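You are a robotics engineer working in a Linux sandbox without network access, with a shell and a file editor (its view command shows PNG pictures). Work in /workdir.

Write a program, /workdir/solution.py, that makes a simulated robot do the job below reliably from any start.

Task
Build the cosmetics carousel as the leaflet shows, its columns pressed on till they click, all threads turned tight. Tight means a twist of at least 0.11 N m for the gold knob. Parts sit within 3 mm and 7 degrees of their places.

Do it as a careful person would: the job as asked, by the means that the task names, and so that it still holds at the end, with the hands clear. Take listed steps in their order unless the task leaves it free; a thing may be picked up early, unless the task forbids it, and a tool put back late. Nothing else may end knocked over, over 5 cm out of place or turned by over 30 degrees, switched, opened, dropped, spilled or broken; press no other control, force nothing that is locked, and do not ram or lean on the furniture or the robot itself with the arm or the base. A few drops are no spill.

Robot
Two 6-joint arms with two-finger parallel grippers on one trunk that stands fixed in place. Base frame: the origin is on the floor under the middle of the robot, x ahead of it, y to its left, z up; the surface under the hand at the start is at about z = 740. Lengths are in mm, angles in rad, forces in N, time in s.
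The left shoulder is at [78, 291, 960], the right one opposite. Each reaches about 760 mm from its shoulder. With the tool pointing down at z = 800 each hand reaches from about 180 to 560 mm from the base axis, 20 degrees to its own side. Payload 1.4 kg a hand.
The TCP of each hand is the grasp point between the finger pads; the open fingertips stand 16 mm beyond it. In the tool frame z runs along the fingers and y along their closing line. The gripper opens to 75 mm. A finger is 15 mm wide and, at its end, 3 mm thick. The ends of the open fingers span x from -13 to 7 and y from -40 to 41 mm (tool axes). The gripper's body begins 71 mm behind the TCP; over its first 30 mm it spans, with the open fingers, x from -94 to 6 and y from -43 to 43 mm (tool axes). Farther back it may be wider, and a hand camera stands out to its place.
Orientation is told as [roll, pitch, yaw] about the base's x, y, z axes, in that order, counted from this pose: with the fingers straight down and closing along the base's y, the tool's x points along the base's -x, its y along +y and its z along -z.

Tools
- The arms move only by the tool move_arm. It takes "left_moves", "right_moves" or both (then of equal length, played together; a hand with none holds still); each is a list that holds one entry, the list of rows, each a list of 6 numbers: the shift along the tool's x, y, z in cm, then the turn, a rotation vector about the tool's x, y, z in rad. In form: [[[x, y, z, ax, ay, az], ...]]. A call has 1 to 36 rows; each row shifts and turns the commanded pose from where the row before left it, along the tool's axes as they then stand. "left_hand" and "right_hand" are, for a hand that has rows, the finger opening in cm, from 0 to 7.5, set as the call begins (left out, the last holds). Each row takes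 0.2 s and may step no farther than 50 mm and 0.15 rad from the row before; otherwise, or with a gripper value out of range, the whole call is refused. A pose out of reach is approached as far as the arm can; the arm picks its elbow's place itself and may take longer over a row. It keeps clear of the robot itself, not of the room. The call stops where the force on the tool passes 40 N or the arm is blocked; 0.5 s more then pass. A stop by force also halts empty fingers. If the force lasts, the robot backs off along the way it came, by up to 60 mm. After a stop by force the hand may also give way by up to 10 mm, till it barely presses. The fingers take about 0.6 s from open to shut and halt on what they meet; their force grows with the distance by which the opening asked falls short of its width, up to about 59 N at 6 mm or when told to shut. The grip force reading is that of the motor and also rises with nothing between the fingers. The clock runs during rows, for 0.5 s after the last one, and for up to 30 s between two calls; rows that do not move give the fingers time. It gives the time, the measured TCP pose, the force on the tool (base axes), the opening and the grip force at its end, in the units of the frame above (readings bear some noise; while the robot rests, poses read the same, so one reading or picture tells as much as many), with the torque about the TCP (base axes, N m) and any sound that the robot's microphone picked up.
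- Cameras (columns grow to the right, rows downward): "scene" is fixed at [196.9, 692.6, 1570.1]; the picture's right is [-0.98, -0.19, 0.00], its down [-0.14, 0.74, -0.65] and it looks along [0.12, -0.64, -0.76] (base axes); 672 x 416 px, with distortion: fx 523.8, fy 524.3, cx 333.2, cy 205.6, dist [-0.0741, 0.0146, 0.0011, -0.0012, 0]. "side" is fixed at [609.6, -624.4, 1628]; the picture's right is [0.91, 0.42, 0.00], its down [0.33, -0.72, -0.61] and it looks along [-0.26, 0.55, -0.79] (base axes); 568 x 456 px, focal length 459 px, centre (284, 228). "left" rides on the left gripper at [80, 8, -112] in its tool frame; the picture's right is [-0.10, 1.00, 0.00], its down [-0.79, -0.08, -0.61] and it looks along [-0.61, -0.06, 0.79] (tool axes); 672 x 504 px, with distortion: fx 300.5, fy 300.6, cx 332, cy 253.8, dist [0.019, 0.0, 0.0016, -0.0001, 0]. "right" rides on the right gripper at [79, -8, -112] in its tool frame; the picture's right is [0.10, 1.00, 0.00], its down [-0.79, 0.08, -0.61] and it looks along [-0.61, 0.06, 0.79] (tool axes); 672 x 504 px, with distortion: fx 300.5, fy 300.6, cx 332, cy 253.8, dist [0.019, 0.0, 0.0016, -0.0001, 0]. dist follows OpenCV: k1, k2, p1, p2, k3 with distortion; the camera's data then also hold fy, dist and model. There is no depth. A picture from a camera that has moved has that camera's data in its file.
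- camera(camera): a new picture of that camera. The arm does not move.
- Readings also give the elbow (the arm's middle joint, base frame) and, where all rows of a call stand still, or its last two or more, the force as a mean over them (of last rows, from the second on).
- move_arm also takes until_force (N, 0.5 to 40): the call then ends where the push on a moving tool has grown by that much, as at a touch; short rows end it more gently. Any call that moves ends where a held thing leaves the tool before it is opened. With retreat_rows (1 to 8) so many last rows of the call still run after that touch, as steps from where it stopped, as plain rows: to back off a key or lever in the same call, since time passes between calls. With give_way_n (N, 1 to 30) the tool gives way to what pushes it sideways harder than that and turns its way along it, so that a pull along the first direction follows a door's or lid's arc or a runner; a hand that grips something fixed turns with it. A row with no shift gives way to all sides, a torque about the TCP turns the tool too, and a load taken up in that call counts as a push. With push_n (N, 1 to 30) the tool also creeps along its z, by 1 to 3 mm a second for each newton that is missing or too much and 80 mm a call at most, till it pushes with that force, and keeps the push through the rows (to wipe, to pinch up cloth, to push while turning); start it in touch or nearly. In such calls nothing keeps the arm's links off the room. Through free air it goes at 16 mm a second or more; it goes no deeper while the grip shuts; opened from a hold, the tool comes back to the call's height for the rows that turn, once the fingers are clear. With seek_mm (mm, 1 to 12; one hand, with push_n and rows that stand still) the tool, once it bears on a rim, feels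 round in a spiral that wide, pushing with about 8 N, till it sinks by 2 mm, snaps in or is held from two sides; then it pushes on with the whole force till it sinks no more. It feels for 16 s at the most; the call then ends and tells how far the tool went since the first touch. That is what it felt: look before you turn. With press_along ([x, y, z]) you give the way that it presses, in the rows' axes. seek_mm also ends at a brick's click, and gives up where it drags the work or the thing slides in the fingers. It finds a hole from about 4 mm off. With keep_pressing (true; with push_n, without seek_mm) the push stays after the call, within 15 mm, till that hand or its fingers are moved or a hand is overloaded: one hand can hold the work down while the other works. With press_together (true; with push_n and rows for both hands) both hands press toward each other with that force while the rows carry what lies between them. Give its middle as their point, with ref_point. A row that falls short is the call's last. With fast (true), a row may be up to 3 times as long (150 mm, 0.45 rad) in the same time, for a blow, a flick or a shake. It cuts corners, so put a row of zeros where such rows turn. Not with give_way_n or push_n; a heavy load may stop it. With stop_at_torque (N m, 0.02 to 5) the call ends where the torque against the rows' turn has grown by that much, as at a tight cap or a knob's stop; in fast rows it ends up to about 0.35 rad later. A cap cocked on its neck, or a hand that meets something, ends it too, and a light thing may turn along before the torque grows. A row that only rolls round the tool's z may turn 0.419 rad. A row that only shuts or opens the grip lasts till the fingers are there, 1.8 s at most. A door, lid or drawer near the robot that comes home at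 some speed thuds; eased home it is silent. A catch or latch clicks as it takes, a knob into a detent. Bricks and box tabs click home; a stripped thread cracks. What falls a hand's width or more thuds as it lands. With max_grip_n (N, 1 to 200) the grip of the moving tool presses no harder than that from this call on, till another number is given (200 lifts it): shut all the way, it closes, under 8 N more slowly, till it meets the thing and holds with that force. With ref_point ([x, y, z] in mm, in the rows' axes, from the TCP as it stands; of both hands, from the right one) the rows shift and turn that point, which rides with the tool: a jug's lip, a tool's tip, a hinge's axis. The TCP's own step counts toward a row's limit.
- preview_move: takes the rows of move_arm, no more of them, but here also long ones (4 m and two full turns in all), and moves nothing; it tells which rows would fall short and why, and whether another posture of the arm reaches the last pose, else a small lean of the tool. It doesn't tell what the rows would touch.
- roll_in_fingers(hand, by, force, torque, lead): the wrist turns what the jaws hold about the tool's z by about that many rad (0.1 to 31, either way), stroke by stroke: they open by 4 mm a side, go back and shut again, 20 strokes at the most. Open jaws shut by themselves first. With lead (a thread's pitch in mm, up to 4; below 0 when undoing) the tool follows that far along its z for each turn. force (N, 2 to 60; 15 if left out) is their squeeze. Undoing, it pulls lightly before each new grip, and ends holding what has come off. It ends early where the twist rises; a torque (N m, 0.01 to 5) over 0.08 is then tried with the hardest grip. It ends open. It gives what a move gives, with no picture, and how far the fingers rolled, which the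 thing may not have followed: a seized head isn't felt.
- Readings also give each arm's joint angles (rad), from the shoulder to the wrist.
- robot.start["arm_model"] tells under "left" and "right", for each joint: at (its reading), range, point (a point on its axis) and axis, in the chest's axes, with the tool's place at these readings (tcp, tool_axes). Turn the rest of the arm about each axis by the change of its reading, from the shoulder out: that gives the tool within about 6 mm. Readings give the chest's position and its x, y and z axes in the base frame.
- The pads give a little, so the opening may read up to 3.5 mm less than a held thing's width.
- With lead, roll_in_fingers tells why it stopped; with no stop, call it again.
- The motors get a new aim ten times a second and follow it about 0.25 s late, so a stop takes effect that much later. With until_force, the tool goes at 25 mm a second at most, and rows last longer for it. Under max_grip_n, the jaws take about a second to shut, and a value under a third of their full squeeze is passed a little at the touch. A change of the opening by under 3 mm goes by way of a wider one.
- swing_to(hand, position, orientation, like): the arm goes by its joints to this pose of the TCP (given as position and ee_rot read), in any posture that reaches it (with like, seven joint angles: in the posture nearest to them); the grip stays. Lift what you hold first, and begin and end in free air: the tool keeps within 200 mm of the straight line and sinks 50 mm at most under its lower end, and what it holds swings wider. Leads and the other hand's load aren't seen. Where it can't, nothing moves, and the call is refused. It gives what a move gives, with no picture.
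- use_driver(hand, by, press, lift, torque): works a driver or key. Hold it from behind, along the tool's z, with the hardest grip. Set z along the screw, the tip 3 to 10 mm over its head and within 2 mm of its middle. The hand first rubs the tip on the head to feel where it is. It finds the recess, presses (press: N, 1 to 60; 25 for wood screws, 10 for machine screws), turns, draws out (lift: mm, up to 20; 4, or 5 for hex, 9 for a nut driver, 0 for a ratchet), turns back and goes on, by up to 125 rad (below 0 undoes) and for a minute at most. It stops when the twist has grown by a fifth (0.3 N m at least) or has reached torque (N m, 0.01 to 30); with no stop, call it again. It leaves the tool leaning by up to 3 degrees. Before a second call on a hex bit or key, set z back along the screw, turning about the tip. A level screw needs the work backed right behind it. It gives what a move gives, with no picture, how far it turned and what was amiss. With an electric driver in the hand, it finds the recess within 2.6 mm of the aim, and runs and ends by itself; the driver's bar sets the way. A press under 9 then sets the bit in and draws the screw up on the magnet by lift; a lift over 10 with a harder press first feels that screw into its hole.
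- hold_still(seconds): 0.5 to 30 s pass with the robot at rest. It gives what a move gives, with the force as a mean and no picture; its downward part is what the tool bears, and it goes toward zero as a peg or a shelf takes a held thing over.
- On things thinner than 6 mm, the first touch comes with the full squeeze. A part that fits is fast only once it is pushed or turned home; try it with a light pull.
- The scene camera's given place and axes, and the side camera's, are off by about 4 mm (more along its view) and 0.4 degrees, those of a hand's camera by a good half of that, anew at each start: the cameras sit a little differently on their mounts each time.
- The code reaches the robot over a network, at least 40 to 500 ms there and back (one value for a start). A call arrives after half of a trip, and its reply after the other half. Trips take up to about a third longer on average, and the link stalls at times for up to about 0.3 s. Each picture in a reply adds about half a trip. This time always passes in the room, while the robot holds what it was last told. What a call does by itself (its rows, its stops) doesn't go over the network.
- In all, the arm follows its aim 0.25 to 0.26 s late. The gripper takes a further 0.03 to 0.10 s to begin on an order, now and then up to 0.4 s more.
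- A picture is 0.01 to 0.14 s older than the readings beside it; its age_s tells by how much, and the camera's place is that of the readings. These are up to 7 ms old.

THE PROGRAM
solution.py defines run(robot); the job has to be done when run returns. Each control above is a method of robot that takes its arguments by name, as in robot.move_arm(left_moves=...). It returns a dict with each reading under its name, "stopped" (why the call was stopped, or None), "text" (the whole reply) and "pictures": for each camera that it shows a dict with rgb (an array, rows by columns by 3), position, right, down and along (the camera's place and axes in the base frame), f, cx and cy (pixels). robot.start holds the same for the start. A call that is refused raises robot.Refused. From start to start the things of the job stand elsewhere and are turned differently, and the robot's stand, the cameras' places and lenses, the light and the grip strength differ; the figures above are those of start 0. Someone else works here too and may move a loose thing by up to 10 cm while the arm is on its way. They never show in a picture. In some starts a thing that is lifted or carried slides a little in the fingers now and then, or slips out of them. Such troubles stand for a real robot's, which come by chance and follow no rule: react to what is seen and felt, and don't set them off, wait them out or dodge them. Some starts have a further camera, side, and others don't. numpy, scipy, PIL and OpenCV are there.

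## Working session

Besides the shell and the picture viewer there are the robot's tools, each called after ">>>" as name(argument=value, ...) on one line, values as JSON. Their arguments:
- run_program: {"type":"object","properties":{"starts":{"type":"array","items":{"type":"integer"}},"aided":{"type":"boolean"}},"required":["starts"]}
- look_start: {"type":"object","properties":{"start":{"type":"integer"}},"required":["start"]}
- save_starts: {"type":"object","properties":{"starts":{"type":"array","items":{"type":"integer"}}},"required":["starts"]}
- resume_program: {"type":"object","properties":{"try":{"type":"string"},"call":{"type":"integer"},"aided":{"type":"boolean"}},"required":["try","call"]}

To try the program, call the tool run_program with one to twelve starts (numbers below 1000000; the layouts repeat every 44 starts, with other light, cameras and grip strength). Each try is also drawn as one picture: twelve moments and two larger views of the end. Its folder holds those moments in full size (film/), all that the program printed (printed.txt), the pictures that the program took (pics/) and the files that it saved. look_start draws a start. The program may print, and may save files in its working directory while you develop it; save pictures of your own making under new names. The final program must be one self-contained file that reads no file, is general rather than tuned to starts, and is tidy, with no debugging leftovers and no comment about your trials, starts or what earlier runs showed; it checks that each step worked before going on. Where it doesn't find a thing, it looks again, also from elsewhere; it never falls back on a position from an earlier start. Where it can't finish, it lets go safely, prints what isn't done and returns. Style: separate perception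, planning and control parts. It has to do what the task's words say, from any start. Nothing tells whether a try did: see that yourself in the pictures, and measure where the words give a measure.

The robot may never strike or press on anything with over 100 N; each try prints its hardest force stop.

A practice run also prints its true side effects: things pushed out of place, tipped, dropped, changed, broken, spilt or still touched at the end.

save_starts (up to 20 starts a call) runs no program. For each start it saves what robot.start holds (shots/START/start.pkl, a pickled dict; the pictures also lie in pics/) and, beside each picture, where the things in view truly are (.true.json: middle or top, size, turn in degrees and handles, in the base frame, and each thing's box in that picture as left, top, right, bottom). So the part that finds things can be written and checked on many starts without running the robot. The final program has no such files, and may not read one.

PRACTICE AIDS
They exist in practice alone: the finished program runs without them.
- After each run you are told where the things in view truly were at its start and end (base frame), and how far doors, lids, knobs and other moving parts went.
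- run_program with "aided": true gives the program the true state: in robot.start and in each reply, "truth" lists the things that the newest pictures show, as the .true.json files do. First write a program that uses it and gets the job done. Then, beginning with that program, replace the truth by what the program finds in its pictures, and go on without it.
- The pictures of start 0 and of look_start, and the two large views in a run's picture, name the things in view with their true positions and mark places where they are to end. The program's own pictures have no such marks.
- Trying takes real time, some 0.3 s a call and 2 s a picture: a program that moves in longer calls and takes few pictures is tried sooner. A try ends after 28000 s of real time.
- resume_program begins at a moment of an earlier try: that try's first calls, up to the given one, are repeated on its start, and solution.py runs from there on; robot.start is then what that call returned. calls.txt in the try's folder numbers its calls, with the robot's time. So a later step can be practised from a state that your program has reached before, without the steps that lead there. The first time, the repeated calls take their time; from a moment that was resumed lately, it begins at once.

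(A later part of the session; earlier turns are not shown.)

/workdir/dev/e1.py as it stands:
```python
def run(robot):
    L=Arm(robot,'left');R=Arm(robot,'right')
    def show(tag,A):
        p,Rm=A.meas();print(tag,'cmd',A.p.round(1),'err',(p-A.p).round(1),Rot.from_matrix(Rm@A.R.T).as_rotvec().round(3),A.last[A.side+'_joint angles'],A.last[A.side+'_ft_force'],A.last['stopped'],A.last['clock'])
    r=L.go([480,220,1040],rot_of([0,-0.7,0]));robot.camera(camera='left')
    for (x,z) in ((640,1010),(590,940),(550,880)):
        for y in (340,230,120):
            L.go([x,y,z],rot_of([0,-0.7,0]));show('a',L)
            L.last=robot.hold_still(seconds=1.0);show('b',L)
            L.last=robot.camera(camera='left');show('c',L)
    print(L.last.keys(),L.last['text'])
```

>>> run_program(starts=[0])

```text
start 0: the program crashed; ended at 6 s after 5 calls; force stops 0; side effects: none; picture: runs/005_start0/film.png
truly, at the start (base frame, mm): carousel foot middle [373.0, -19.0, 766.0], turned -88.0 degrees; glide ring middle [326.0, -228.0, 752.0], turned 176.0 degrees; large round tray middle [435.0, 228.0, 764.0], turned -88.0 degrees; medium round tray middle [498.0, -298.0, 764.0], turned 8.0 degrees; small round tray middle [214.0, 256.0, 764.0], turned -154.0 degrees; brush plate middle [319.0, -360.0, 763.0], turned -78.0 degrees; tall divider middle [238.0, 143.0, 781.0], turned 2.0 degrees; tall divider middle [239.0, 109.0, 781.0], turned 2.0 degrees; tall divider middle [240.0, 75.0, 781.0], turned 2.0 degrees; tall divider middle [241.0, 41.0, 781.0], turned 2.0 degrees; low divider middle [244.0, -67.0, 769.0], turned 2.0 degrees; low divider middle [245.0, -101.0, 769.0], turned 2.0 degrees; low divider middle [246.0, -135.0, 769.0],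 turned 2.0 degrees; low divider middle [247.0, -169.0, 769.0], turned 2.0 degrees; long bamboo column middle [508.0, -127.0, 787.0], turned -1.0 degrees; short bamboo column middle [339.0, -132.0, 772.0], turned -34.0 degrees
truly, at the end (base frame, mm): carousel foot middle [373.0, -19.0, 766.0], turned -88.0 degrees; glide ring middle [326.0, -228.0, 752.0], turned 176.0 degrees; large round tray middle [435.0, 228.0, 764.0], turned -88.0 degrees; medium round tray middle [498.0, -298.0, 764.0], turned 8.0 degrees; small round tray middle [214.0, 256.0, 764.0], turned -154.0 degrees; brush plate middle [319.0, -360.0, 763.0], turned -78.0 degrees; tall divider middle [238.0, 143.0, 781.0], turned 2.0 degrees; tall divider middle [239.0, 109.0, 781.0], turned 2.0 degrees; tall divider middle [240.0, 75.0, 781.0], turned 2.0 degrees; tall divider middle [241.0, 41.0, 781.0], turned 2.0 degrees; low divider middle [244.0, -67.0, 769.0], turned 2.0 degrees; low divider middle [245.0, -101.0, 769.0], turned 2.0 degrees; low divider middle [246.0, -135.0, 769.0], turned 2.0 degrees; low divider middle [247.0, -169.0, 769.0], turned 2.0 degrees; long bamboo column middle [508.0, -127.0, 787.0], turned -1.0 degrees; short bamboo column middle [339.0, -132.0, 772.0], turned -34.0 degrees
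a cmd [ 640.  340. 1010.] err [ 4.7  0.8 11. ] [ 0.006 -0.043  0.026] [-0.075, 0.888, 0.0, 0.511, 1.0, 1.541, -0.04] [-3.7, 0.0, -2.4] None 3.9
b cmd [ 640.  340. 1010.] err [ 1.   0.1 17.2] [ 0.003 -0.042  0.019] [-0.077, 0.888, 0.0, 0.482, 1.031, 1.534, -0.045] [-2.4, -0.7, -0.2] None 5.5
Traceback (most recent call last):
  File "solution.py", line 36, in run
    L.last=robot.camera(camera='left');show('c',L)
                                       ~~~~^^^^^^^
  File "solution.py", line 30, in show
    p,Rm=A.meas();print(tag,'cmd',A.p.round(1),'err',(p-A.p).round(1),Rot.from_matrix(Rm@A.R.T).as_rotvec().round(3),A.last[A.side+'_joint angles'],A.last[A.side+'_ft_force'],A.last['stopped'],A.last['clock'])
         ~~~~~~^^
  File "solution.py", line 10, in meas
    def meas(s): return np.array(s.last[s.side+'_position'],float),rot_of(s.last[s.side+'_ee_rot'])
                                 ~~~~~~^^^^^^^^^^^^^^^^^^^^
KeyError: 'left_position'
```

```bash
cd /workdir && sed -i "s/L.last=robot.camera(camera='left');show('c',L)/c=robot.camera(camera='left')/; s/print(L.last.keys(),L.last\['text'\])/print(c.keys(),c['text']);print(robot.preview_move(left_moves=[[[0,0,1,0,0,0],[-50,0,0,0,0,0]]]))/" dev/e1.py && cat dev/base.py dev/e1.py > solution.py
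```

```text
(no output)
```

>>> run_program(starts=[0], aided=true)

```text
start 0: the program ran to its end; ended at 31 s after 30 calls; force stops 0; side effects: none; picture: runs/006_start0/film.png
truly, at the start (base frame, mm): carousel foot middle [373.0, -19.0, 766.0], turned -88.0 degrees; glide ring middle [326.0, -228.0, 752.0], turned 176.0 degrees; large round tray middle [435.0, 228.0, 764.0], turned -88.0 degrees; medium round tray middle [498.0, -298.0, 764.0], turned 8.0 degrees; small round tray middle [214.0, 256.0, 764.0], turned -154.0 degrees; brush plate middle [319.0, -360.0, 763.0], turned -78.0 degrees; tall divider middle [238.0, 143.0, 781.0], turned 2.0 degrees; tall divider middle [239.0, 109.0, 781.0], turned 2.0 degrees; tall divider middle [240.0, 75.0, 781.0], turned 2.0 degrees; tall divider middle [241.0, 41.0, 781.0], turned 2.0 degrees; low divider middle [244.0, -67.0, 769.0], turned 2.0 degrees; low divider middle [245.0, -101.0, 769.0], turned 2.0 degrees; low divider middle [246.0, -135.0, 769.0], turned 2.0 degrees; low divider middle [247.0, -169.0, 769.0], turned 2.0 degrees; long bamboo column middle [508.0, -127.0, 787.0], turned -1.0 degrees; short bamboo column middle [339.0, -132.0, 772.0], turned -34.0 degrees
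truly, at the end (base frame, mm): carousel foot middle [373.0, -19.0, 766.0], turned -88.0 degrees; glide ring middle [326.0, -228.0, 752.0], turned 176.0 degrees; large round tray middle [435.0, 228.0, 764.0], turned -88.0 degrees; medium round tray middle [498.0, -298.0, 764.0], turned 8.0 degrees; small round tray middle [214.0, 256.0, 764.0], turned -154.0 degrees; brush plate middle [319.0, -360.0, 763.0], turned -78.0 degrees; tall divider middle [238.0, 143.0, 781.0], turned 2.0 degrees; tall divider middle [239.0, 109.0, 781.0], turned 2.0 degrees; tall divider middle [240.0, 75.0, 781.0], turned 2.0 degrees; tall divider middle [241.0, 41.0, 781.0], turned 2.0 degrees; low divider middle [244.0, -67.0, 769.0], turned 2.0 degrees; low divider middle [245.0, -101.0, 769.0], turned 2.0 degrees; low divider middle [246.0, -135.0, 769.0], turned 2.0 degrees; low divider middle [247.0, -169.0, 769.0], turned 2.0 degrees; long bamboo column middle [508.0, -127.0, 787.0], turned -1.0 degrees; short bamboo column middle [339.0, -132.0, 772.0], turned -34.0 degrees
osture reaches the last pose from here)', 'left hand would fall short': 'row 2 (row 2: the arm is stretched; short by 360.0 mm and 0.0 rad; no clear posture reaches the last pose from here)', 'truth': [{'name': 'carousel foot', 'centre': [373.0, -19.0, 766.0], 'size': [144.0, 144.0, 36.0], 'yaw': -88.0, 'tilt': 0, 'foot_top_z': [748.0, 784.0]}, {'name': 'glide ring', 'centre': [326.0, -228.0, 752.0], 'size': [58.0, 58.0, 8.0], 'yaw': 176.0, 'tilt': 0, 'foot_top_z': [748.0, 756.0]}, {'name': 'large round tray', 'centre': [435.0, 228.0, 764.0], 'size': [180.0, 180.0, 33.0], 'yaw': -88.0, 'tilt': 0, 'foot_top_z': [748.0, 781.0]}, {'name': 'medium round tray', 'centre': [498.0, -298.0, 764.0], 'size': [140.0, 140.0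, 33.0], 'yaw': 8.0, 'tilt': 0, 'foot_top_z': [748.0, 781.0]}, {'name': 'small round tray', 'centre': [214.0, 256.0, 764.0], 'size': [104.0, 104.0, 33.0], 'yaw': -154.0, 'tilt': 0, 'foot_top_z': [748.0, 781.0]}, {'name': 'brush plate', 'centre': [319.0, -360.0, 763.0], 'size': [104.0, 104.0, 31.0], 'yaw': -78.0, 'tilt': 0, 'foot_top_z': [748.0, 779.0]}, {'name': 'tall divider', 'centre': [238.0, 143.0, 781.0], 'size': [73.0, 4.0, 58.0], 'yaw': 2.0, 'tilt': 0, 'foot_top_z': [752.0, 810.0]}, {'name': 'tall divider', 'centre': [239.0, 109.0, 781.0], 'size': [73.0, 4.0, 58.0], 'yaw': 2.0, 'tilt': 0, 'foot_top_z': [752.0, 810.0]}, {'name': 'tall divider', 'centre': [240.0, 75.0, 781.0], 'size': [73.0, 4.0, 58.0], 'yaw': 2.0, 'tilt': 0, 'foot_top_z': [752.0, 810.0]}, {'name': 'tall divider', 'centre': [241.0, 41.0, 781.0], 'size': [73.0, 4.0, 58.0], 'yaw': 2.0, 'tilt': 0, 'foot_top_z': [752.0, 810.0]}, {'name': 'low divider', 'centre': [244.0, -67.0, 769.0], 'size': [53.0, 4.0, 34.0], 'yaw': 2.0, 'tilt': 0, 'foot_top_z': [752.0, 786.0]}, {'name': 'low divider', 'centre': [245.0, -101.0, 769.0], 'size': [53.0, 4.0, 34.0], 'yaw': 2.0, 'tilt': 0, 'foot_top_z': [752.0, 786.0]}, {'name': 'low divider', 'centre': [246.0, -135.0, 769.0], 'size': [53.0, 4.0, 34.0], 'yaw': 2.0, 'tilt': 0, 'foot_top_z': [752.0, 786.0]}, {'name': 'low divider', 'centre': [247.0, -169.0, 769.0], 'size': [53.0, 4.0, 34.0], 'yaw': 2.0, 'tilt': 0, 'foot_top_z': [752.0, 786.0]}, {'name': 'long bamboo column', 'centre': [508.0, -127.0, 787.0], 'size': [22.0, 22.0, 79.0], 'yaw': -1.0, 'tilt': 0, 'foot_top_z': [748.0, 827.0]}, {'name': 'short bamboo column', 'centre': [339.0, -132.0, 772.0], 'size': [22.0, 22.0, 49.0], 'yaw': -34.0, 'tilt': 0, 'foot_top_z': [748.0, 797.0]}], 'pictures': {}}
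```

```bash
cd /workdir/runs; ls; cat $(ls -d * | tail -1)/printed.txt;  ls $(ls -d * | tail -1)/pics
```

```text
004_start0
005_start0
006_start0
a cmd [ 640.  340. 1010.] err [ 5.2  0.9 11.7] [ 0.009 -0.047  0.028] [-0.073, 0.887, 0.0, 0.511, 0.997, 1.546, -0.038] [-3.5, 0.0, -2.0] None 3.8
b cmd [ 640.  340. 1010.] err [ 1.4  0.3 17. ] [ 0.007 -0.042  0.022] [-0.075, 0.888, 0.0, 0.483, 1.028, 1.538, -0.044] [-1.8, -0.7, 0.0] None 5.4
a cmd [ 640.  230. 1010.] err [-3.3 -7.6 11.2] [-0.009 -0.026 -0.032] [0.147, 0.901, 0.0, 0.475, 1.044, 1.639, 0.091] [-5.5, 1.3, -2.8] None 6.8
b cmd [ 640.  230. 1010.] err [-4.1 -6.2  9.7] [-0.005 -0.019 -0.022] [0.147, 0.906, 0.0, 0.468, 1.052, 1.649, 0.098] [-5.7, 1.1, -2.2] None 8.4
a cmd [ 640.  120. 1010.] err [-6.5 68.   6.7] [-0.009 -0.018 -0.024] [0.215, 0.97, 0.0, 0.353, 1.108, 1.689, 0.152] [-4.3, 0.8, -0.8] None 9.6
b cmd [ 640.  120. 1010.] err [-6.5 68.7  6.8] [-0.007 -0.018 -0.02 ] [0.216, 0.972, 0.0, 0.353, 1.11, 1.695, 0.154] [-4.7, 0.5, -2.0] None 11.2
a cmd [590. 340. 940.] err [ -9.6  76.8 -13. ] [0.001 0.042 0.045] [-0.246, 0.616, 0.0, 1.318, 0.56, 1.449, -0.161] [4.5, 1.9, 1.2] None 13.2
b cmd [590. 340. 940.] err [ -6.5  75.6 -11.2] [-0.002  0.026  0.025] [-0.246, 0.616, 0.0, 1.318, 0.546, 1.431, -0.173] [4.4, 2.1, 1.9] None 14.8
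a cmd [590. 230. 940.] err [ -4.9  64.6 -15.7] [-0.007  0.03  -0.041] [0.002, 0.567, 0.0, 1.412, 0.492, 1.539, -0.026] [5.3, -1.1, 0.8] None 16.1
b cmd [590. 230. 940.] err [ -5.8  66.8 -17.5] [-0.003  0.035 -0.018] [0.003, 0.567, 0.0, 1.419, 0.49, 1.559, -0.01] [4.8, 0.4, 1.2] None 17.7
a cmd [590. 120. 940.] err [-4.3 65.5  8.5] [-0.015 -0.029 -0.038] [0.239, 0.564, 0.0, 1.349, 0.508, 1.693, 0.159] [-4.9, 0.7, -0.5] None 19.1
b cmd [590. 120. 940.] err [-6.2 68.   6.1] [-0.008 -0.019 -0.019] [0.239, 0.567, 0.0, 1.347, 0.52, 1.709, 0.173] [-3.6, 0.6, -1.4] None 20.7
a cmd [550. 340. 880.] err [-3.5 76.8  1.2] [0.008 0.007 0.046] [-0.265, 0.511, 0.0, 1.689, 0.26, 1.438, -0.175] [-0.3, 0.6, 0.5] None 22.7
b cmd [550. 340. 880.] err [-2.6 75.4  1.5] [0.005 0.002 0.024] [-0.265, 0.511, 0.0, 1.689, 0.257, 1.421, -0.19] [0.0, 0.1, 0.5] None 24.3
a cmd [550. 230. 880.] err [ -7.   68.  -13.3] [-0.007  0.032 -0.041] [-0.005, 0.482, 0.0, 1.787, 0.204, 1.536, -0.031] [4.7, -0.9, -0.1] None 25.6
b cmd [550. 230. 880.] err [ -6.9  69.7 -13. ] [-0.002  0.03  -0.017] [-0.003, 0.48, 0.0, 1.787, 0.204, 1.555, -0.014] [4.6, 0.2, 0.4] None 27.2
a cmd [550. 120. 880.] err [-3.5 67.3  6. ] [-0.015 -0.028 -0.04 ] [0.257, 0.482, 0.0, 1.733, 0.209, 1.703, 0.171] [-4.0, 0.7, 0.1] None 28.6
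b cmd [550. 120. 880.] err [-5.5 69.9  1.8] [-0.007 -0.014 -0.02 ] [0.257, 0.489, 0.0, 1.731, 0.22, 1.721, 0.185] [-2.0, 1.0, -0.7] None 30.3
dict_keys(['stopped', 'text', 'taken', 'truth', 'pictures']) taken
{'stopped': None, 'text': 'left hand would fall short: row 2 (row 2: the arm is stretched; short by 360.0 mm and 0.0 rad; no clear posture reaches the last pose from here)', 'left hand would fall short': 'row 2 (row 2: the arm is stretched; short by 360.0 mm and 0.0 rad; no clear posture reaches the last pose from here)', 'truth': [{'name': 'carousel foot', 'centre': [373.0, -19.0, 766.0], 'size': [144.0, 144.0, 36.0], 'yaw': -88.0, 'tilt': 0, 'foot_top_z': [748.0, 784.0]}, {'name': 'glide ring', 'centre': [326.0, -228.0, 752.0], 'size': [58.0, 58.0, 8.0], 'yaw': 176.0, 'tilt': 0, 'foot_top_z': [748.0, 756.0]}, {'name': 'large round tray', 'centre': [435.0, 228.0, 764.0], 'size': [180.0, 180.0, 33.0], 'yaw': -88.0, 'tilt': 0, 'foot_top_z': [748.0, 781.0]}, {'name': 'medium round tray', 'centre': [498.0, -298.0, 764.0], 'size': [140.0, 140.0, 33.0], 'yaw': 8.0, 'tilt': 0, 'foot_top_z': [748.0, 781.0]}, {'name': 'small round tray', 'centre': [214.0, 256.0, 764.0], 'size': [104.0, 104.0, 33.0], 'yaw': -154.0, 'tilt': 0, 'foot_top_z': [748.0, 781.0]}, {'name': 'brush plate', 'centre': [319.0, -360.0, 763.0], 'size': [104.0, 104.0, 31.0], 'yaw': -78.0, 'tilt': 0, 'foot_top_z': [748.0, 779.0]}, {'name': 'tall divider', 'centre': [238.0, 143.0, 781.0], 'size': [73.0, 4.0, 58.0], 'yaw': 2.0, 'tilt': 0, 'foot_top_z': [752.0, 810.0]}, {'name': 'tall divider', 'centre': [239.0, 109.0, 781.0], 'size': [73.0, 4.0, 58.0], 'yaw': 2.0, 'tilt': 0, 'foot_top_z': [752.0, 810.0]}, {'name': 'tall divider', 'centre': [240.0, 75.0, 781.0], 'size': [73.0, 4.0, 58.0], 'yaw': 2.0, 'tilt': 0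, 'foot_top_z': [752.0, 810.0]}, {'name': 'tall divider', 'centre': [241.0, 41.0, 781.0], 'size': [73.0, 4.0, 58.0], 'yaw': 2.0, 'tilt': 0, 'foot_top_z': [752.0, 810.0]}, {'name': 'low divider', 'centre': [244.0, -67.0, 769.0], 'size': [53.0, 4.0, 34.0], 'yaw': 2.0, 'tilt': 0, 'foot_top_z': [752.0, 786.0]}, {'name': 'low divider', 'centre': [245.0, -101.0, 769.0], 'size': [53.0, 4.0, 34.0], 'yaw': 2.0, 'tilt': 0, 'foot_top_z': [752.0, 786.0]}, {'name': 'low divider', 'centre': [246.0, -135.0, 769.0], 'size': [53.0, 4.0, 34.0], 'yaw': 2.0, 'tilt': 0, 'foot_top_z': [752.0, 786.0]}, {'name': 'low divider', 'centre': [247.0, -169.0, 769.0], 'size': [53.0, 4.0, 34.0], 'yaw': 2.0, 'tilt': 0, 'foot_top_z': [752.0, 786.0]}, {'name': 'long bamboo column', 'centre': [508.0, -127.0, 787.0], 'size': [22.0, 22.0, 79.0], 'yaw': -1.0, 'tilt': 0, 'foot_top_z': [748.0, 827.0]}, {'name': 'short bamboo column', 'centre': [339.0, -132.0, 772.0], 'size': [22.0, 22.0, 49.0], 'yaw': -34.0, 'tilt': 0, 'foot_top_z': [748.0, 797.0]}], 'pictures': {}}
000_left.json
000_left.png
000_right.json
000_right.png
000_scene.json
000_scene.png
000_side.json
000_side.png
002_left.json
002_left.png
006_left.json
006_left.png
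009_left.json
009_left.png
013_left.json
013_left.png
016_left.json
016_left.png
020_left.json
020_left.png
023_left.json
023_left.png
027_left.json
027_left.png
030_left.json
030_left.png
034_left.json
034_left.png
```

```bash
cd /workdir && python3 -c "
from PIL import Image
import glob
fs=sorted(glob.glob('runs/006_start0/pics/*left.png'))[1:]
M=Image.new('RGB',(672*3,504*3))
for k,f in enumerate([fs[i] for i in (0,1,2,4,5,6,7,8,9)]): M.paste(Image.open(f).rotate(180),((k%3)*672,(k//3)*504))
M.save('dev/m.png')"
```

```text
(no output)
```

View /workdir/dev/m.png

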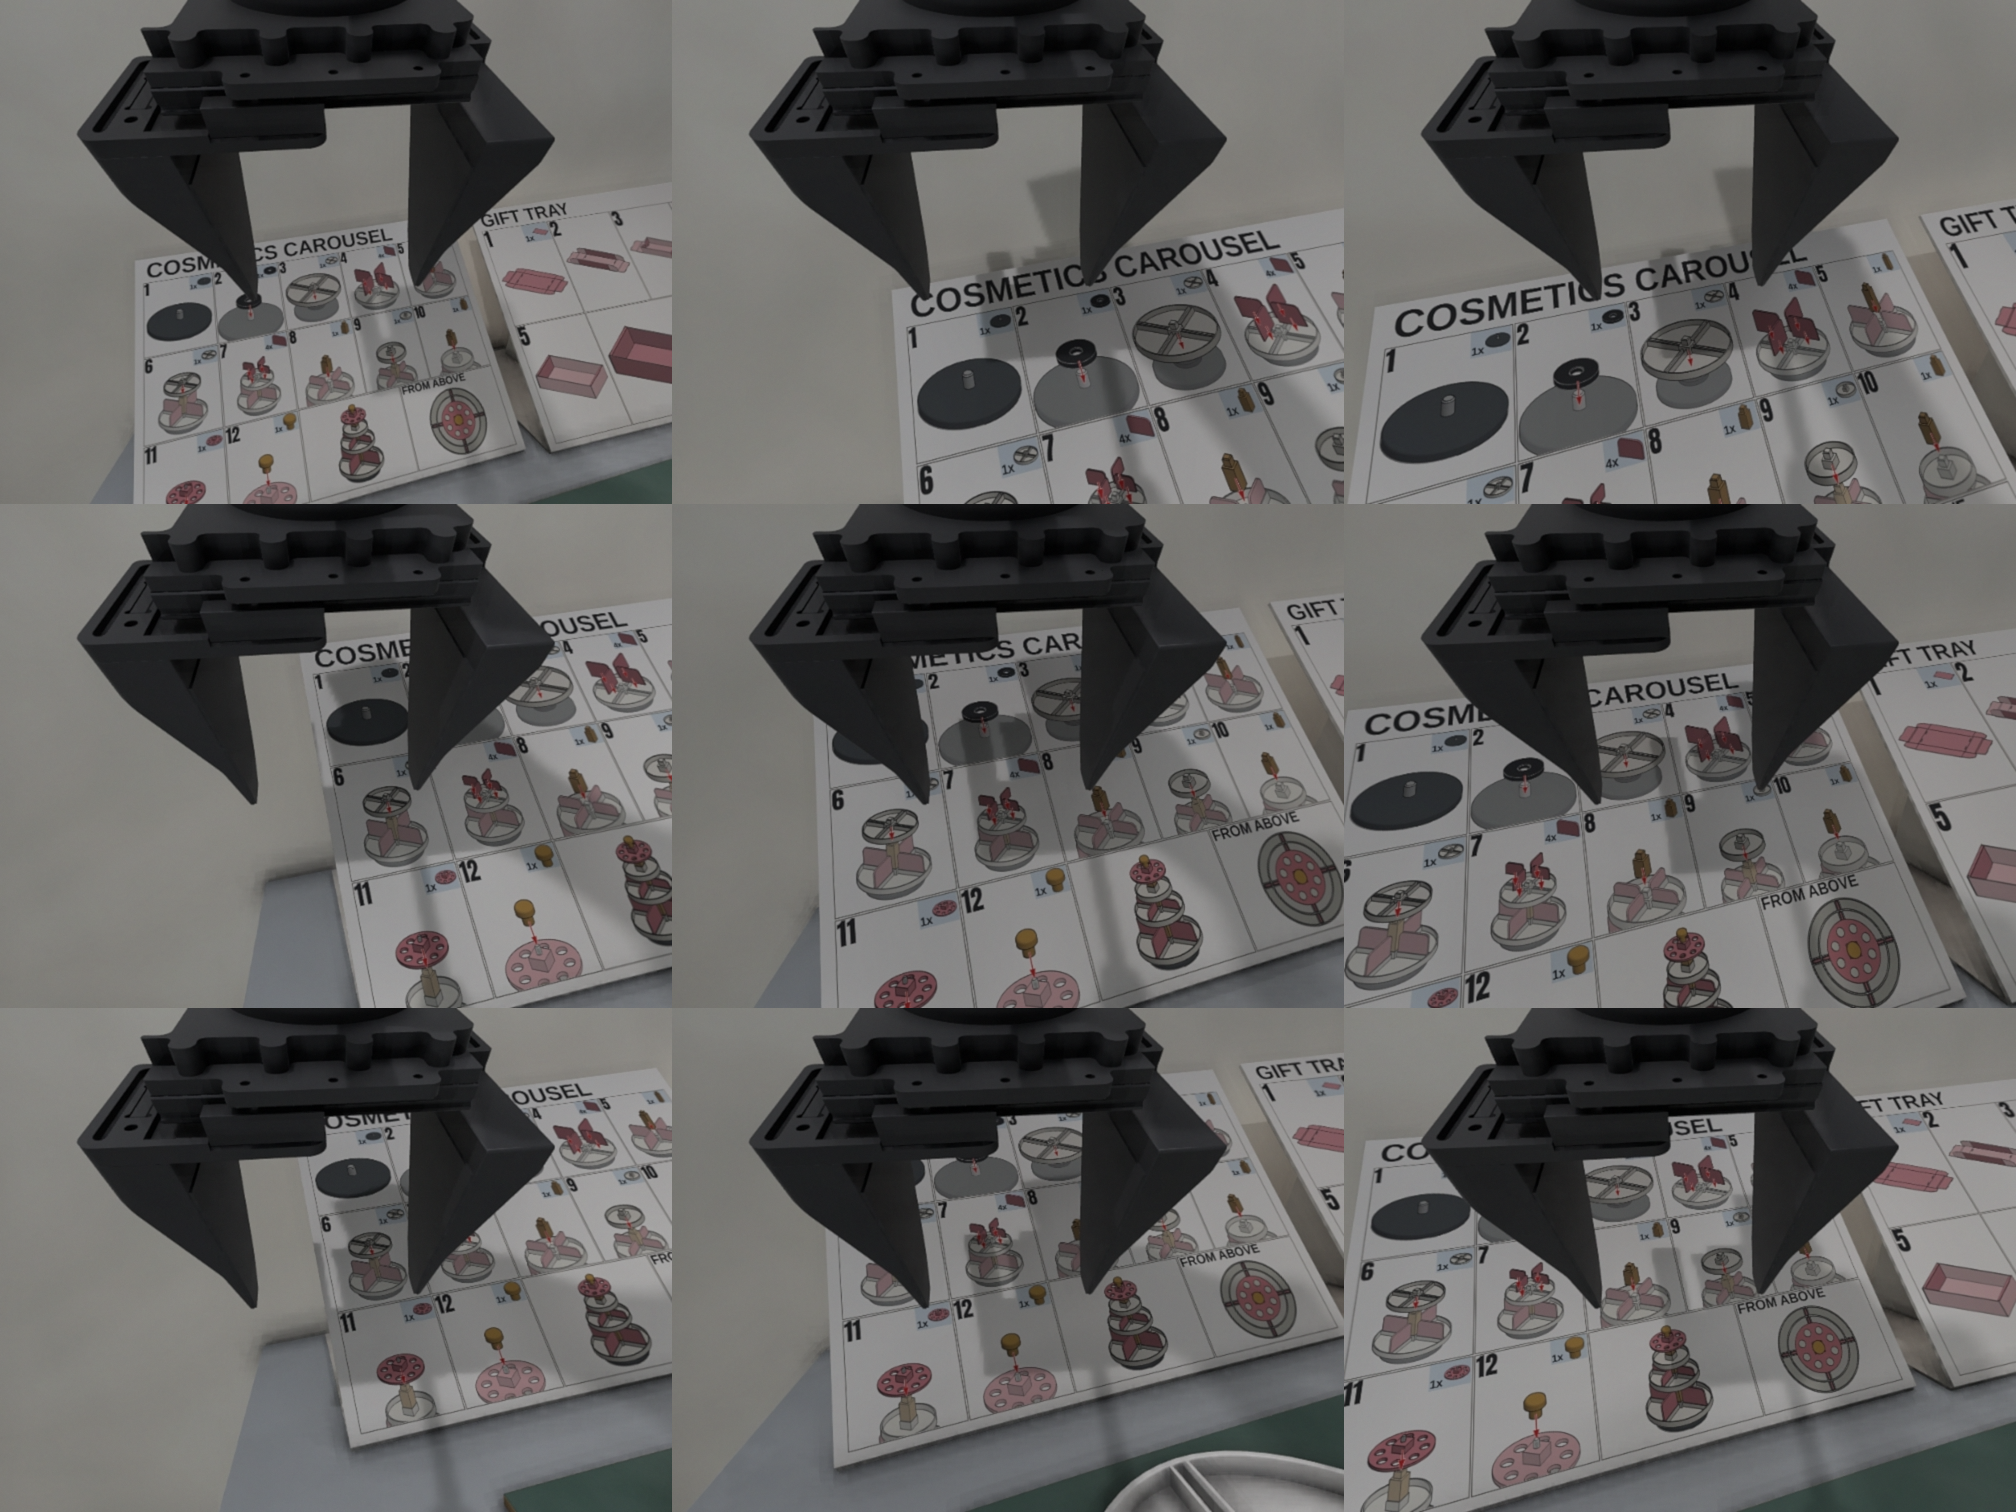

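```bash
cd /workdir && python3 -c "
from PIL import Image,ImageOps
a=Image.open('runs/006_start0/pics/009_left.png').rotate(180).crop((20,240,620,504)).resize((1800,792),Image.BICUBIC)
b=Image.open('runs/006_start0/pics/020_left.png').rotate(180).crop((140,230,672,504)).resize((1800,927),Image.BICUBIC)
M=Image.new('RGB',(1800,1719));M.paste(ImageOps.autocontrast(a),(0,0));M.paste(ImageOps.autocontrast(b),(0,792));M.save('dev/m.png')"
```

```text
(no output)
```

View /workdir/dev/m.png

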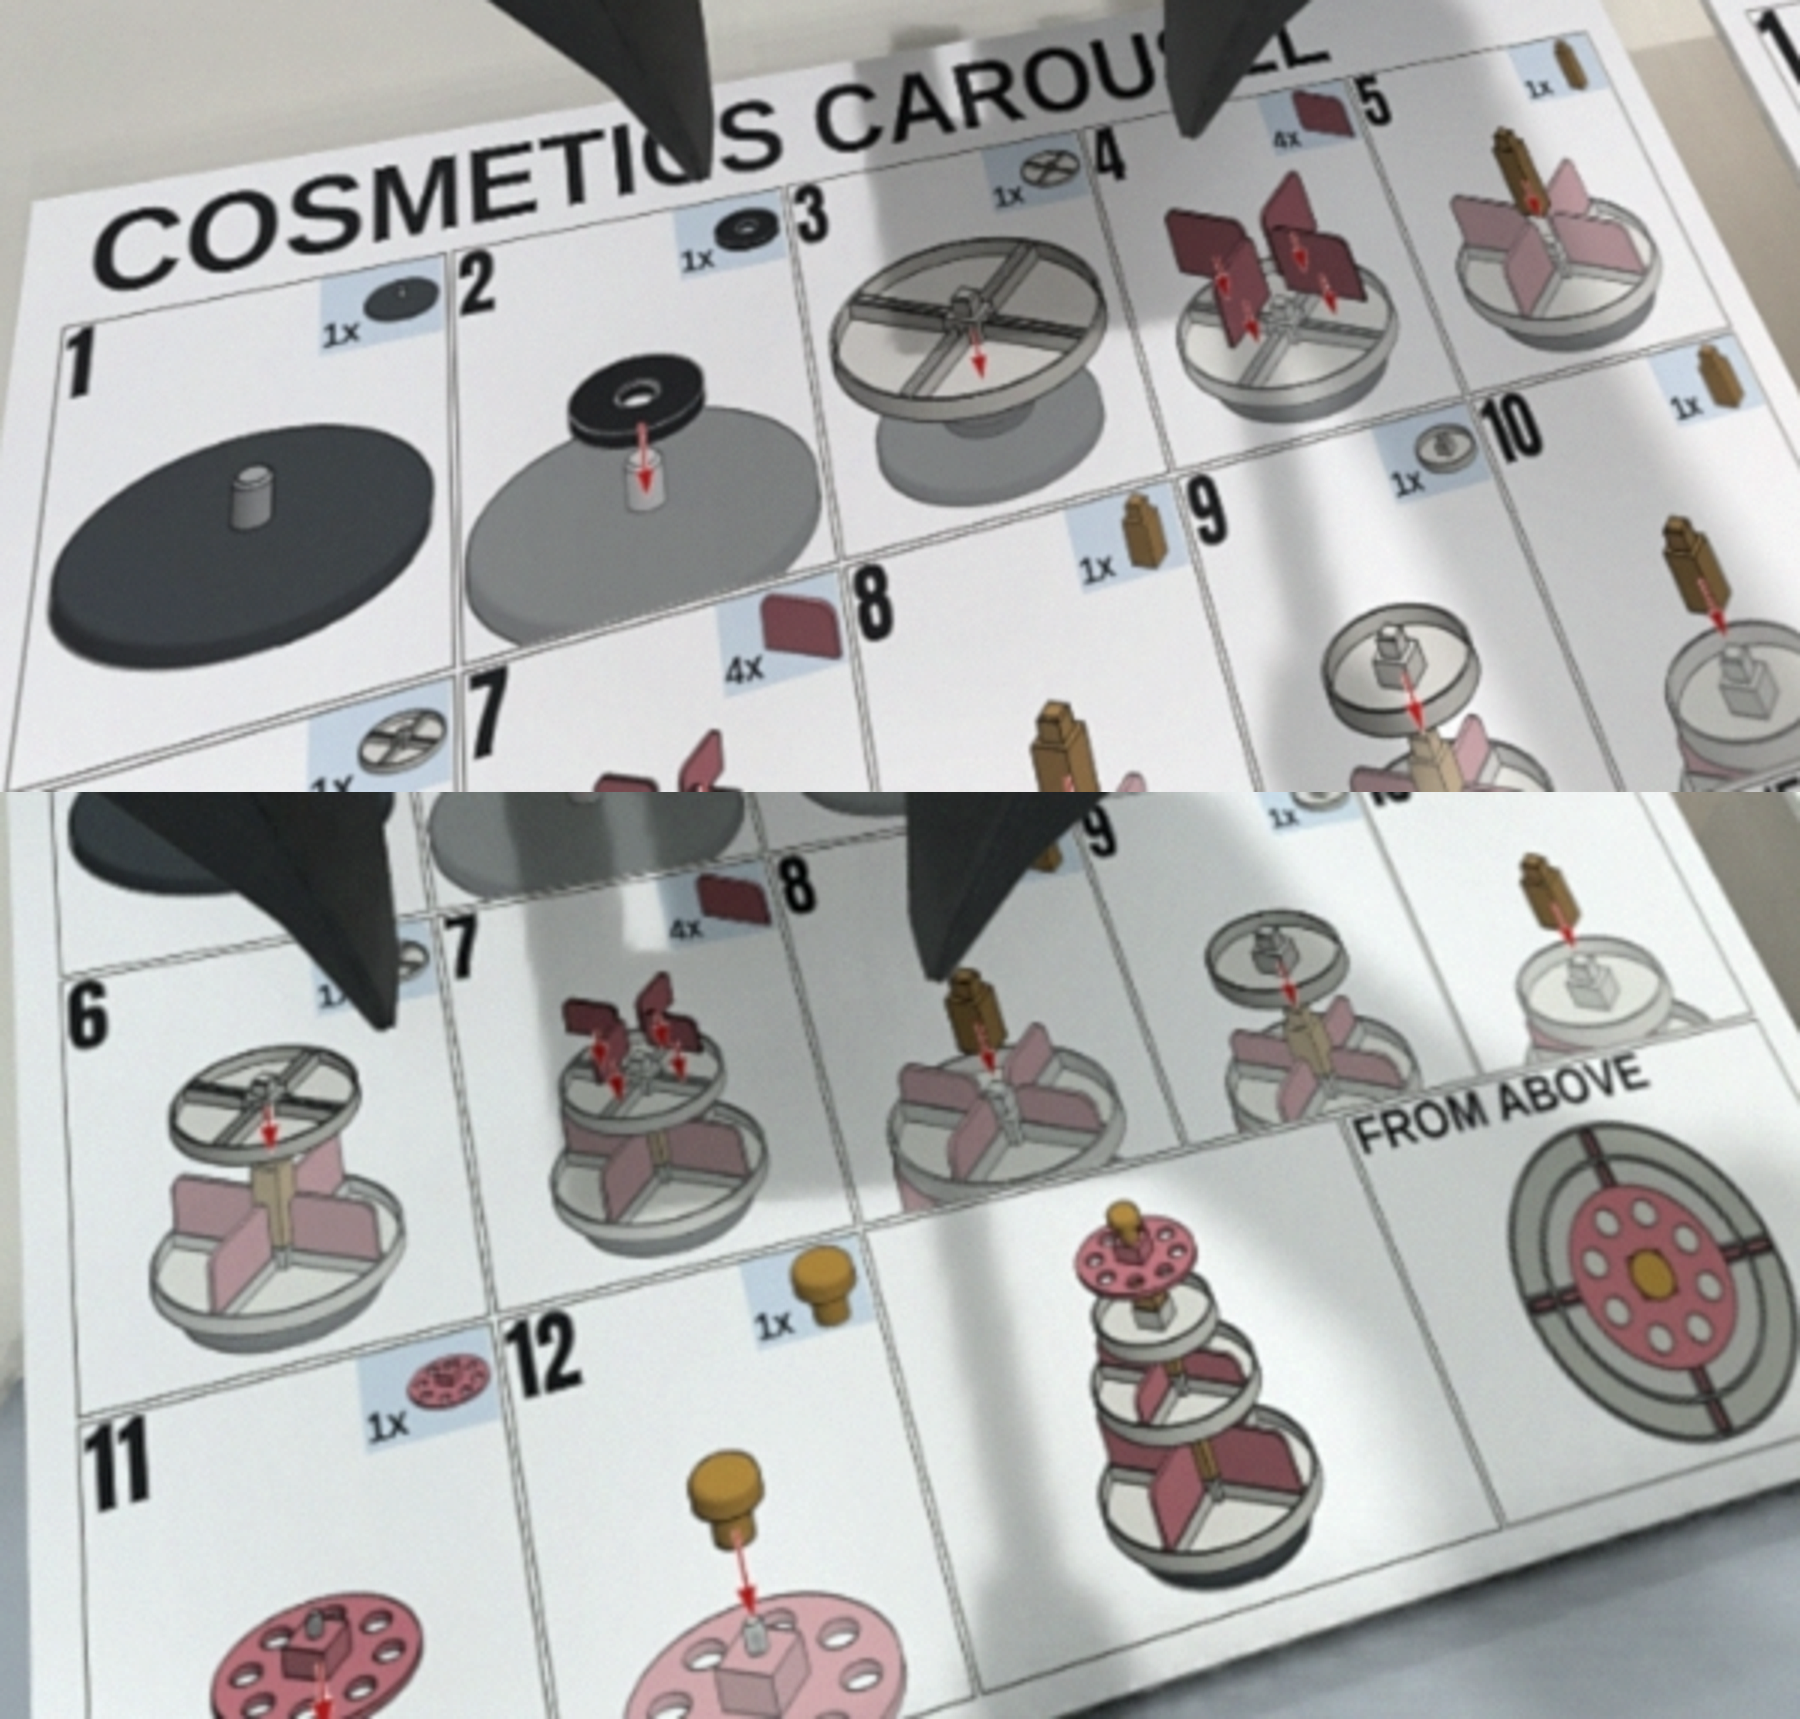

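```bash
cd /workdir && cat > dev/fitkin.py <<'E'
import pickle,numpy as np
from scipy.optimize import least_squares
from scipy.spatial.transform import Rotation as Rot
np.set_printoptions(precision=4,suppress=True,linewidth=170)
R0=np.diag([-1.,1.,-1.])
D=[]
for s in range(48):
    d=pickle.load(open(f'shots/{s}/start.pkl','rb'))
    for side in('left','right'):
        m=d['arm_model'][side]
        P=np.array(m['point']);A=np.array(m['axis']);T=np.array(m['tool_axes'])
        q=np.array(m['at'])
        sg=1 if side=='left' else -1
        az=-sg*q[0];u=np.array([np.cos(az),np.sin(az),0]);v=np.array([-np.sin(az),np.cos(az),0])
        def pl(a,b): w=P[b]-P[a];return np.hypot(w@u,w[2]),np.arctan2(w@u,w[2]),w@v
        l1,a1,o1=pl(1,3);l2,a2,o2=pl(3,4)
        pit=q[1]+q[3]+q[4]
        dn=np.sin(pit)*u+np.cos(pit)*np.array([0,0,1])
        if s<8: print(side,P[0],round((P[1]-P[0])@u,2),'l1 %.1f %.4f'%(l1,a1-q[1]),'l2 %.1f %.4f'%(l2,a2-q[1]-q[3]),'d45 %.1f'%((P[5]-P[4])@dn), T@(np.array(m['tcp'])-P[6]), T@(np.array(m['tcp'])-P[4]),np.array(d[side+'_joint angles'])-q)
        D.append((sg,q[[0,1,3,4,5,6]],np.array(m['tcp'])+[0,0,960],T.T))
def Rx(a):c,s=np.cos(a),np.sin(a);return np.array([[1,0,0],[0,c,-s],[0,s,c]])
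def Ry(a):c,s=np.cos(a),np.sin(a);return np.array([[c,0,s],[0,1,0],[-s,0,c]])
def Rz(a):c,s=np.cos(a),np.sin(a);return np.array([[c,-s,0],[s,c,0],[0,0,1]])
def fk(x,sg,q):
    R=Rz(-sg*q[0]);p=np.array([60,300*sg,960.])+R@[x[0],0,0]
    R=R@Ry(q[1]);p=p+R@[x[1],0,x[2]]
    R=R@Ry(q[2]);p=p+R@[x[3],0,x[4]]
    R=R@Ry(q[3]+x[9]);p=p+R@[0,0,x[5]]
    R=R@Rx(-sg*(q[4]-np.pi/2+x[10]))@Rz(-sg*(q[5]+x[11]));p=p+R@[x[6],x[7],x[8]]
    return p,R
import re
E=[]
for l in open('runs/006_start0/printed.txt'):
    if l.startswith('b cmd'):
        g=re.findall(r'\[([^\]]*)\]',l);f=lambda t:np.array([float(v) for v in t.replace(',',' ').split()])
        E.append((1,f(g[3])[[0,1,3,4,5,6]],f(g[0])+f(g[1]),Rot.from_rotvec(f(g[2])).as_matrix()@Ry(-0.7)@R0))
def res(x):
    o=[]
    for w,DD in((1,D),(0.2,E)):
      for sg,q,p,R in DD:
        pp,RR=fk(x,sg,q);o+=list(w*(pp-p))+list(w*300*Rot.from_matrix(RR@R.T).as_rotvec())
    return np.array(o)
r=least_squares(res,[20,0,264,-60,245,70,44,0,165,0,0,0]);print(r.x,np.abs(r.fun).max(),r.fun.reshape(-1,6).std(0));print(r.fun.reshape(-1,6)[-9:]*5)
E
python3 dev/fitkin.py
```

```text
left [ 60.  300.  -40.9] 19.95 l1 264.1 0.0002 l2 252.2 -0.2399 d45 74.0 [ 43.9453  -0.0043 130.9653] [ 43.4261   1.1012 240.2623] [ 0.0003  0.0002  0.      0.0008  0.0002 -0.0001  0.0004]
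right [  60.  -300.   -40.9] 20.0 l1 264.0 0.0001 l2 252.3 -0.2402 d45 74.0 [ 44.0155   0.0178 131.0251] [ 43.8228   0.375  240.3375] [-0.001  -0.0006  0.     -0.0002  0.0008 -0.0006 -0.0005]
left [ 60.  300.  -40.9] 20.01 l1 264.0 -0.0001 l2 252.3 -0.2402 d45 74.0 [ 44.0515   0.0928 130.9897] [ 44.1887  -0.6652 240.2837] [ 0.     -0.0004  0.      0.0008 -0.0009 -0.0003  0.0005]
right [  60.  -300.   -40.9] 19.98 l1 264.0 0.0003 l2 252.2 -0.2401 d45 74.0 [ 44.0625  -0.0801 130.9717] [ 43.9893   0.0111 240.2845] [ 0.0002  0.0007  0.     -0.0003  0.0001  0.0006 -0.    ]
left [ 60.  300.  -40.9] 19.98 l1 264.0 0.0003 l2 252.2 -0.2402 d45 74.0 [ 43.9154   0.0024 130.9996] [ 44.421   -0.5611 240.2933] [ 0.0006  0.0011  0.     -0.0003 -0.0008  0.0003  0.0004]
right [  60.  -300.   -40.9] 19.99 l1 264.0 0.0003 l2 252.2 -0.2403 d45 74.0 [ 43.979   -0.0823 131.0077] [ 43.5644  -0.862  240.3043] [ 0.0007 -0.      0.     -0.0004  0.0003 -0.0005 -0.0002]
left [ 60.  300.  -40.9] 19.96 l1 264.0 0.0001 l2 252.3 -0.2401 d45 73.9 [ 43.9723  -0.0145 131.0195] [ 44.2428  -0.2936 240.3256] [-0.0005 -0.0003  0.      0.0013  0.0006  0.0008  0.0004]
right [  60.  -300.   -40.9] 20.0 l1 264.0 -0.0001 l2 252.3 -0.2402 d45 73.9 [ 43.9165  -0.0247 131.0022] [ 43.4375  -0.9222 240.2995] [-0.0009 -0.0003  0.      0.0007 -0.0007  0.0002  0.0001]
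left [ 60.  300.  -40.9] 20.01 l1 264.0 -0.0000 l2 252.2 -0.2398 d45 74.0 [ 44.038   -0.0711 131.007 ] [ 43.3763   0.5951 240.2166] [ 0.0004 -0.0005  0.      0.0004 -0.0002  0.0001 -0.    ]
right [  60.  -300.   -40.9] 20.03 l1 264.0 -0.0000 l2 252.2 -0.2403 d45 74.0 [ 43.9101  -0.0252 131.0016] [ 44.0766  -0.7441 240.3046] [ 0.0004  0.0005  0.     -0.0003  0.0003  0.0008  0.0001]
left [ 60.  300.  -40.9] 19.99 l1 264.0 -0.0000 l2 252.3 -0.2397 d45 74.0 [ 44.0189  -0.0351 131.0621] [ 43.723    0.8122 240.2577] [ 0.0003  0.0011  0.      0.0006  0.0006 -0.0005 -0.0006]
right [  60.  -300.   -40.9] 20.03 l1 264.0 -0.0003 l2 252.3 -0.2400 d45 74.1 [ 43.9713  -0.021  131.0574] [ 43.8097   0.2991 240.3617] [0.     0.0001 0.     0.0009 0.0007 0.0009 0.001 ]
left [ 60.  300.  -40.9] 19.97 l1 264.0 0.0003 l2 252.2 -0.2401 d45 73.9 [ 44.0679   0.0143 130.9974] [ 43.3822   1.0086 240.2972] [ 0.0001 -0.001   0.      0.0008  0.0001  0.0006 -0.0006]
right [  60.  -300.   -40.9] 19.95 l1 264.0 0.0001 l2 252.3 -0.2400 d45 74.0 [ 43.9846  -0.0893 131.0531] [ 44.2717   0.7514 240.249 ] [-0.0009 -0.0011  0.      0.0004 -0.0002  0.0005 -0.0002]
left [ 60.  300.  -40.9] 19.96 l1 264.0 -0.0000 l2 252.3 -0.2405 d45 74.0 [ 44.0408   0.0861 131.0193] [ 44.0386  -0.1179 240.32  ] [-0.0005 -0.0006  0.      0.0008 -0.0006  0.0001 -0.0002]
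right [  60.  -300.   -40.9] 20.01 l1 264.0 -0.0002 l2 252.2 -0.2402 d45 74.0 [ 43.9949   0.0428 130.9889] [ 44.6565   0.7959 240.2903] [-0.0006  0.0002  0.      0.0005  0.0008  0.0001 -0.0004]
[ 19.9972   0.0032 263.9565 -60.01   245.0161  74.3395  44.005    0.0062 165.9258   0.       0.      -0.    ] 0.16695141907187008 [0.0401 0.0313 0.0395 0.0247 0.0291 0.0271]
[[ 0.2966 -0.0992  0.2729 -0.2686 -0.3312 -0.5185]
 [-0.1303 -0.2805 -0.041  -0.2148 -0.0041  0.0689]
 [-0.3822 -0.2603 -0.8348  0.1187  0.755   0.4438]
 [ 0.0922 -0.23   -0.0743 -0.2583 -0.0176 -0.2966]
 [-0.275   0.1186  0.0783  0.0623 -0.1945 -0.0603]
 [ 0.1867  0.1398  0.2588 -0.2783  0.1405  0.2692]
 [ 0.024  -0.2569  0.086   0.2648 -0.028  -0.0928]
 [ 0.1083 -0.2477  0.4675 -0.4272 -0.2089 -0.2437]
 [ 0.5077  0.039  -0.0374  0.1422 -0.2191  0.2185]]
```

```bash
cd /workdir && cat > dev/kin.py <<'E'
import numpy as np, cv2, time, pickle, json
from scipy.spatial.transform import Rotation as Rot
np.set_printoptions(precision=3,suppress=True,linewidth=190)
R0=np.diag([-1.,1.,-1.])
def Rx(a):c,s=np.cos(a),np.sin(a);return np.array([[1,0,0],[0,c,-s],[0,s,c]])
def Ry(a):c,s=np.cos(a),np.sin(a);return np.array([[c,0,s],[0,1,0],[-s,0,c]])
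def Rz(a):c,s=np.cos(a),np.sin(a);return np.array([[c,-s,0],[s,c,0],[0,0,1]])
def rot_of(rpy): return Rot.from_euler('xyz',rpy).as_matrix()@R0
def rpy_of(R): return Rot.from_matrix(R@R0).as_euler('xyz')
def tool(head,tilt): return Rz(head)@Ry(-tilt)@R0
SG={'left':1,'right':-1}
LO=np.array([-2.5,-1.53,0.035,-1.535,-1.535,-2.059]);HI=np.array([2.5,2.05,3.05,1.535,1.535,2.059])
def fk(sg,q):
    R=Rz(q[0]);p=np.array([60,300*sg,960.])+R@[20,0,0]
    R=R@Ry(q[1]);p=p+R@[0,0,264]
    R=R@Ry(q[2]);p=p+R@[-60,0,245]
    R=R@Ry(q[3]);p=p+R@[0,0,74.3]
    R=R@Rx(q[4])@Rz(q[5]);return p+R@[44,0,166],R
def jac(sg,q):
    p,R=fk(sg,q);J=np.zeros((6,6))
    for i in range(6):
        d=np.zeros(6);d[i]=1e-6;p2,R2=fk(sg,q+d);J[:3,i]=(p2-p)/1e-6;J[3:,i]=Rot.from_matrix(R2@R.T).as_rotvec()/1e-6
    return J
def ik(sg,p,R):
    W=np.array(p)-R@[44,0,166]-[60,300*sg,960.]
    az=np.arctan2(W[1],W[0]);M=Rz(-az)@R
    ph=np.arctan2(M[0,2],M[2,2])%(2*np.pi);a=-np.arcsin(M[1,2]);b=np.arctan2(M[1,0],M[1,1])
    r=np.hypot(W[0],W[1])-20-74.3*np.sin(ph);z=W[2]-74.3*np.cos(ph)
    L2=np.hypot(60,245);c=(r*r+z*z-264**2-L2**2)/(2*264*L2)
    if abs(c)>1:return None
    e=np.arccos(c);q1=np.arctan2(r,z)-np.arctan2(L2*np.sin(e),264+L2*c);q2=e+np.arctan2(60,245)
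    return np.array([az,q1,q2,ph-q1-q2,a,b])
def ok(q,m=0.03): return q is not None and (q>LO+m).all() and (q<HI-m).all() and q[2]>0.45
LOG=[]
class Arm:
    def __init__(s,robot,side):
        s.r=robot;s.side=side;s.sg=SG[side];s.last=robot.start
        s.qc=s.q()
    def meas(s): return np.array(s.last[s.side+'_position'],float),rot_of(s.last[s.side+'_ee_rot'])
    def q(s):
        j=s.last[s.side+'_joint angles'];return np.array([-s.sg*j[0],j[1],j[3],j[4],-s.sg*(j[5]-np.pi/2),-s.sg*j[6]])
    def play(s,qs,hand=None,tag='',**kw):
        rows=[];p,R=fk(s.sg,s.qc)
        for q in qs:
            p2,R2=fk(s.sg,q);rows.append([float(v) for v in list(R.T@(p2-p)/10)+list(Rot.from_matrix(R.T@R2).as_rotvec())]);p,R=p2,R2
        while rows:
            a={s.side+'_moves':[rows[:36]]};rows=rows[36:]
            if hand is not None:a[s.side+'_hand']=hand/10
            s.last=s.r.move_arm(**a,**kw)
        s.qc=np.array(qs[-1]);s.log(tag);return s.last
    def log(s,tag): LOG.append(dict(tag=tag,side=s.side,qc=s.qc.copy(),q=s.q(),r={k:v for k,v in s.last.items() if k!='pictures'}))
    def hold(s,t,tag=''): s.last=s.r.hold_still(seconds=t);s.log(tag)
    def goq(s,q,speed=1.,**kw):
        n=int(np.ceil(max(2,1.6*np.linalg.norm(fk(s.sg,q)[0]-fk(s.sg,s.qc)[0])/38/speed,1.6*np.abs(q-s.qc).sum()/0.2/speed,1.6*np.linalg.norm(Rot.from_matrix(fk(s.sg,q)[1]@fk(s.sg,s.qc)[1].T).as_rotvec())/0.125/speed)))
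        return s.play([s.qc+(q-s.qc)*(0.5-0.5*np.cos(np.pi*(i+1)/n)) for i in range(n)],**kw)
    def go(s,p,R,**kw):
        q=ik(s.sg,p,R)
        if not ok(q): print('unreachable',p,q);return None
        return s.goq(q,**kw)
    def snap(s,tag=''):
        r=s.r.camera(camera=s.side);c=r['pictures'][s.side];LOG.append(dict(tag=tag,side=s.side,qc=s.qc.copy(),q=s.q(),cam=c,truth=r.get('truth')));return c
def save(): pickle.dump(LOG,open('log.pkl','wb'))
E
cat > dev/e2.py <<'E'
def run(robot):
    t0=time.time()
    A=Arm(robot,'right')
    A.go([420,-200,900],tool(0.2,0.3),tag='go')
    for i in range(4):A.hold(0.5,'hold')
    A.hold(5,'hold5')
    q0=A.qc.copy()
    for k in list(range(1,11))+list(range(9,-11,-1))+list(range(-9,1)):
        A.play([q0+k*0.005*np.array([1,1,-1,1,1,1])],tag='stair')
    rng=np.random.default_rng(0)
    for k in range(6):
        d=rng.uniform(-.08,.08,6)
        A.goq(q0+d,tag='rand',speed=0.5);A.hold(0.5,'hold')
        n=10
        A.play([q0+d+(-1)**i*np.array([.02,.02,.02,.04,.04,.04])*(1-i/n) for i in range(n+1)],tag='dither');A.hold(0.5,'hold')
    save();print('real',time.time()-t0)
E
cat dev/kin.py dev/e2.py > solution.py
```

```text
(no output)
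```

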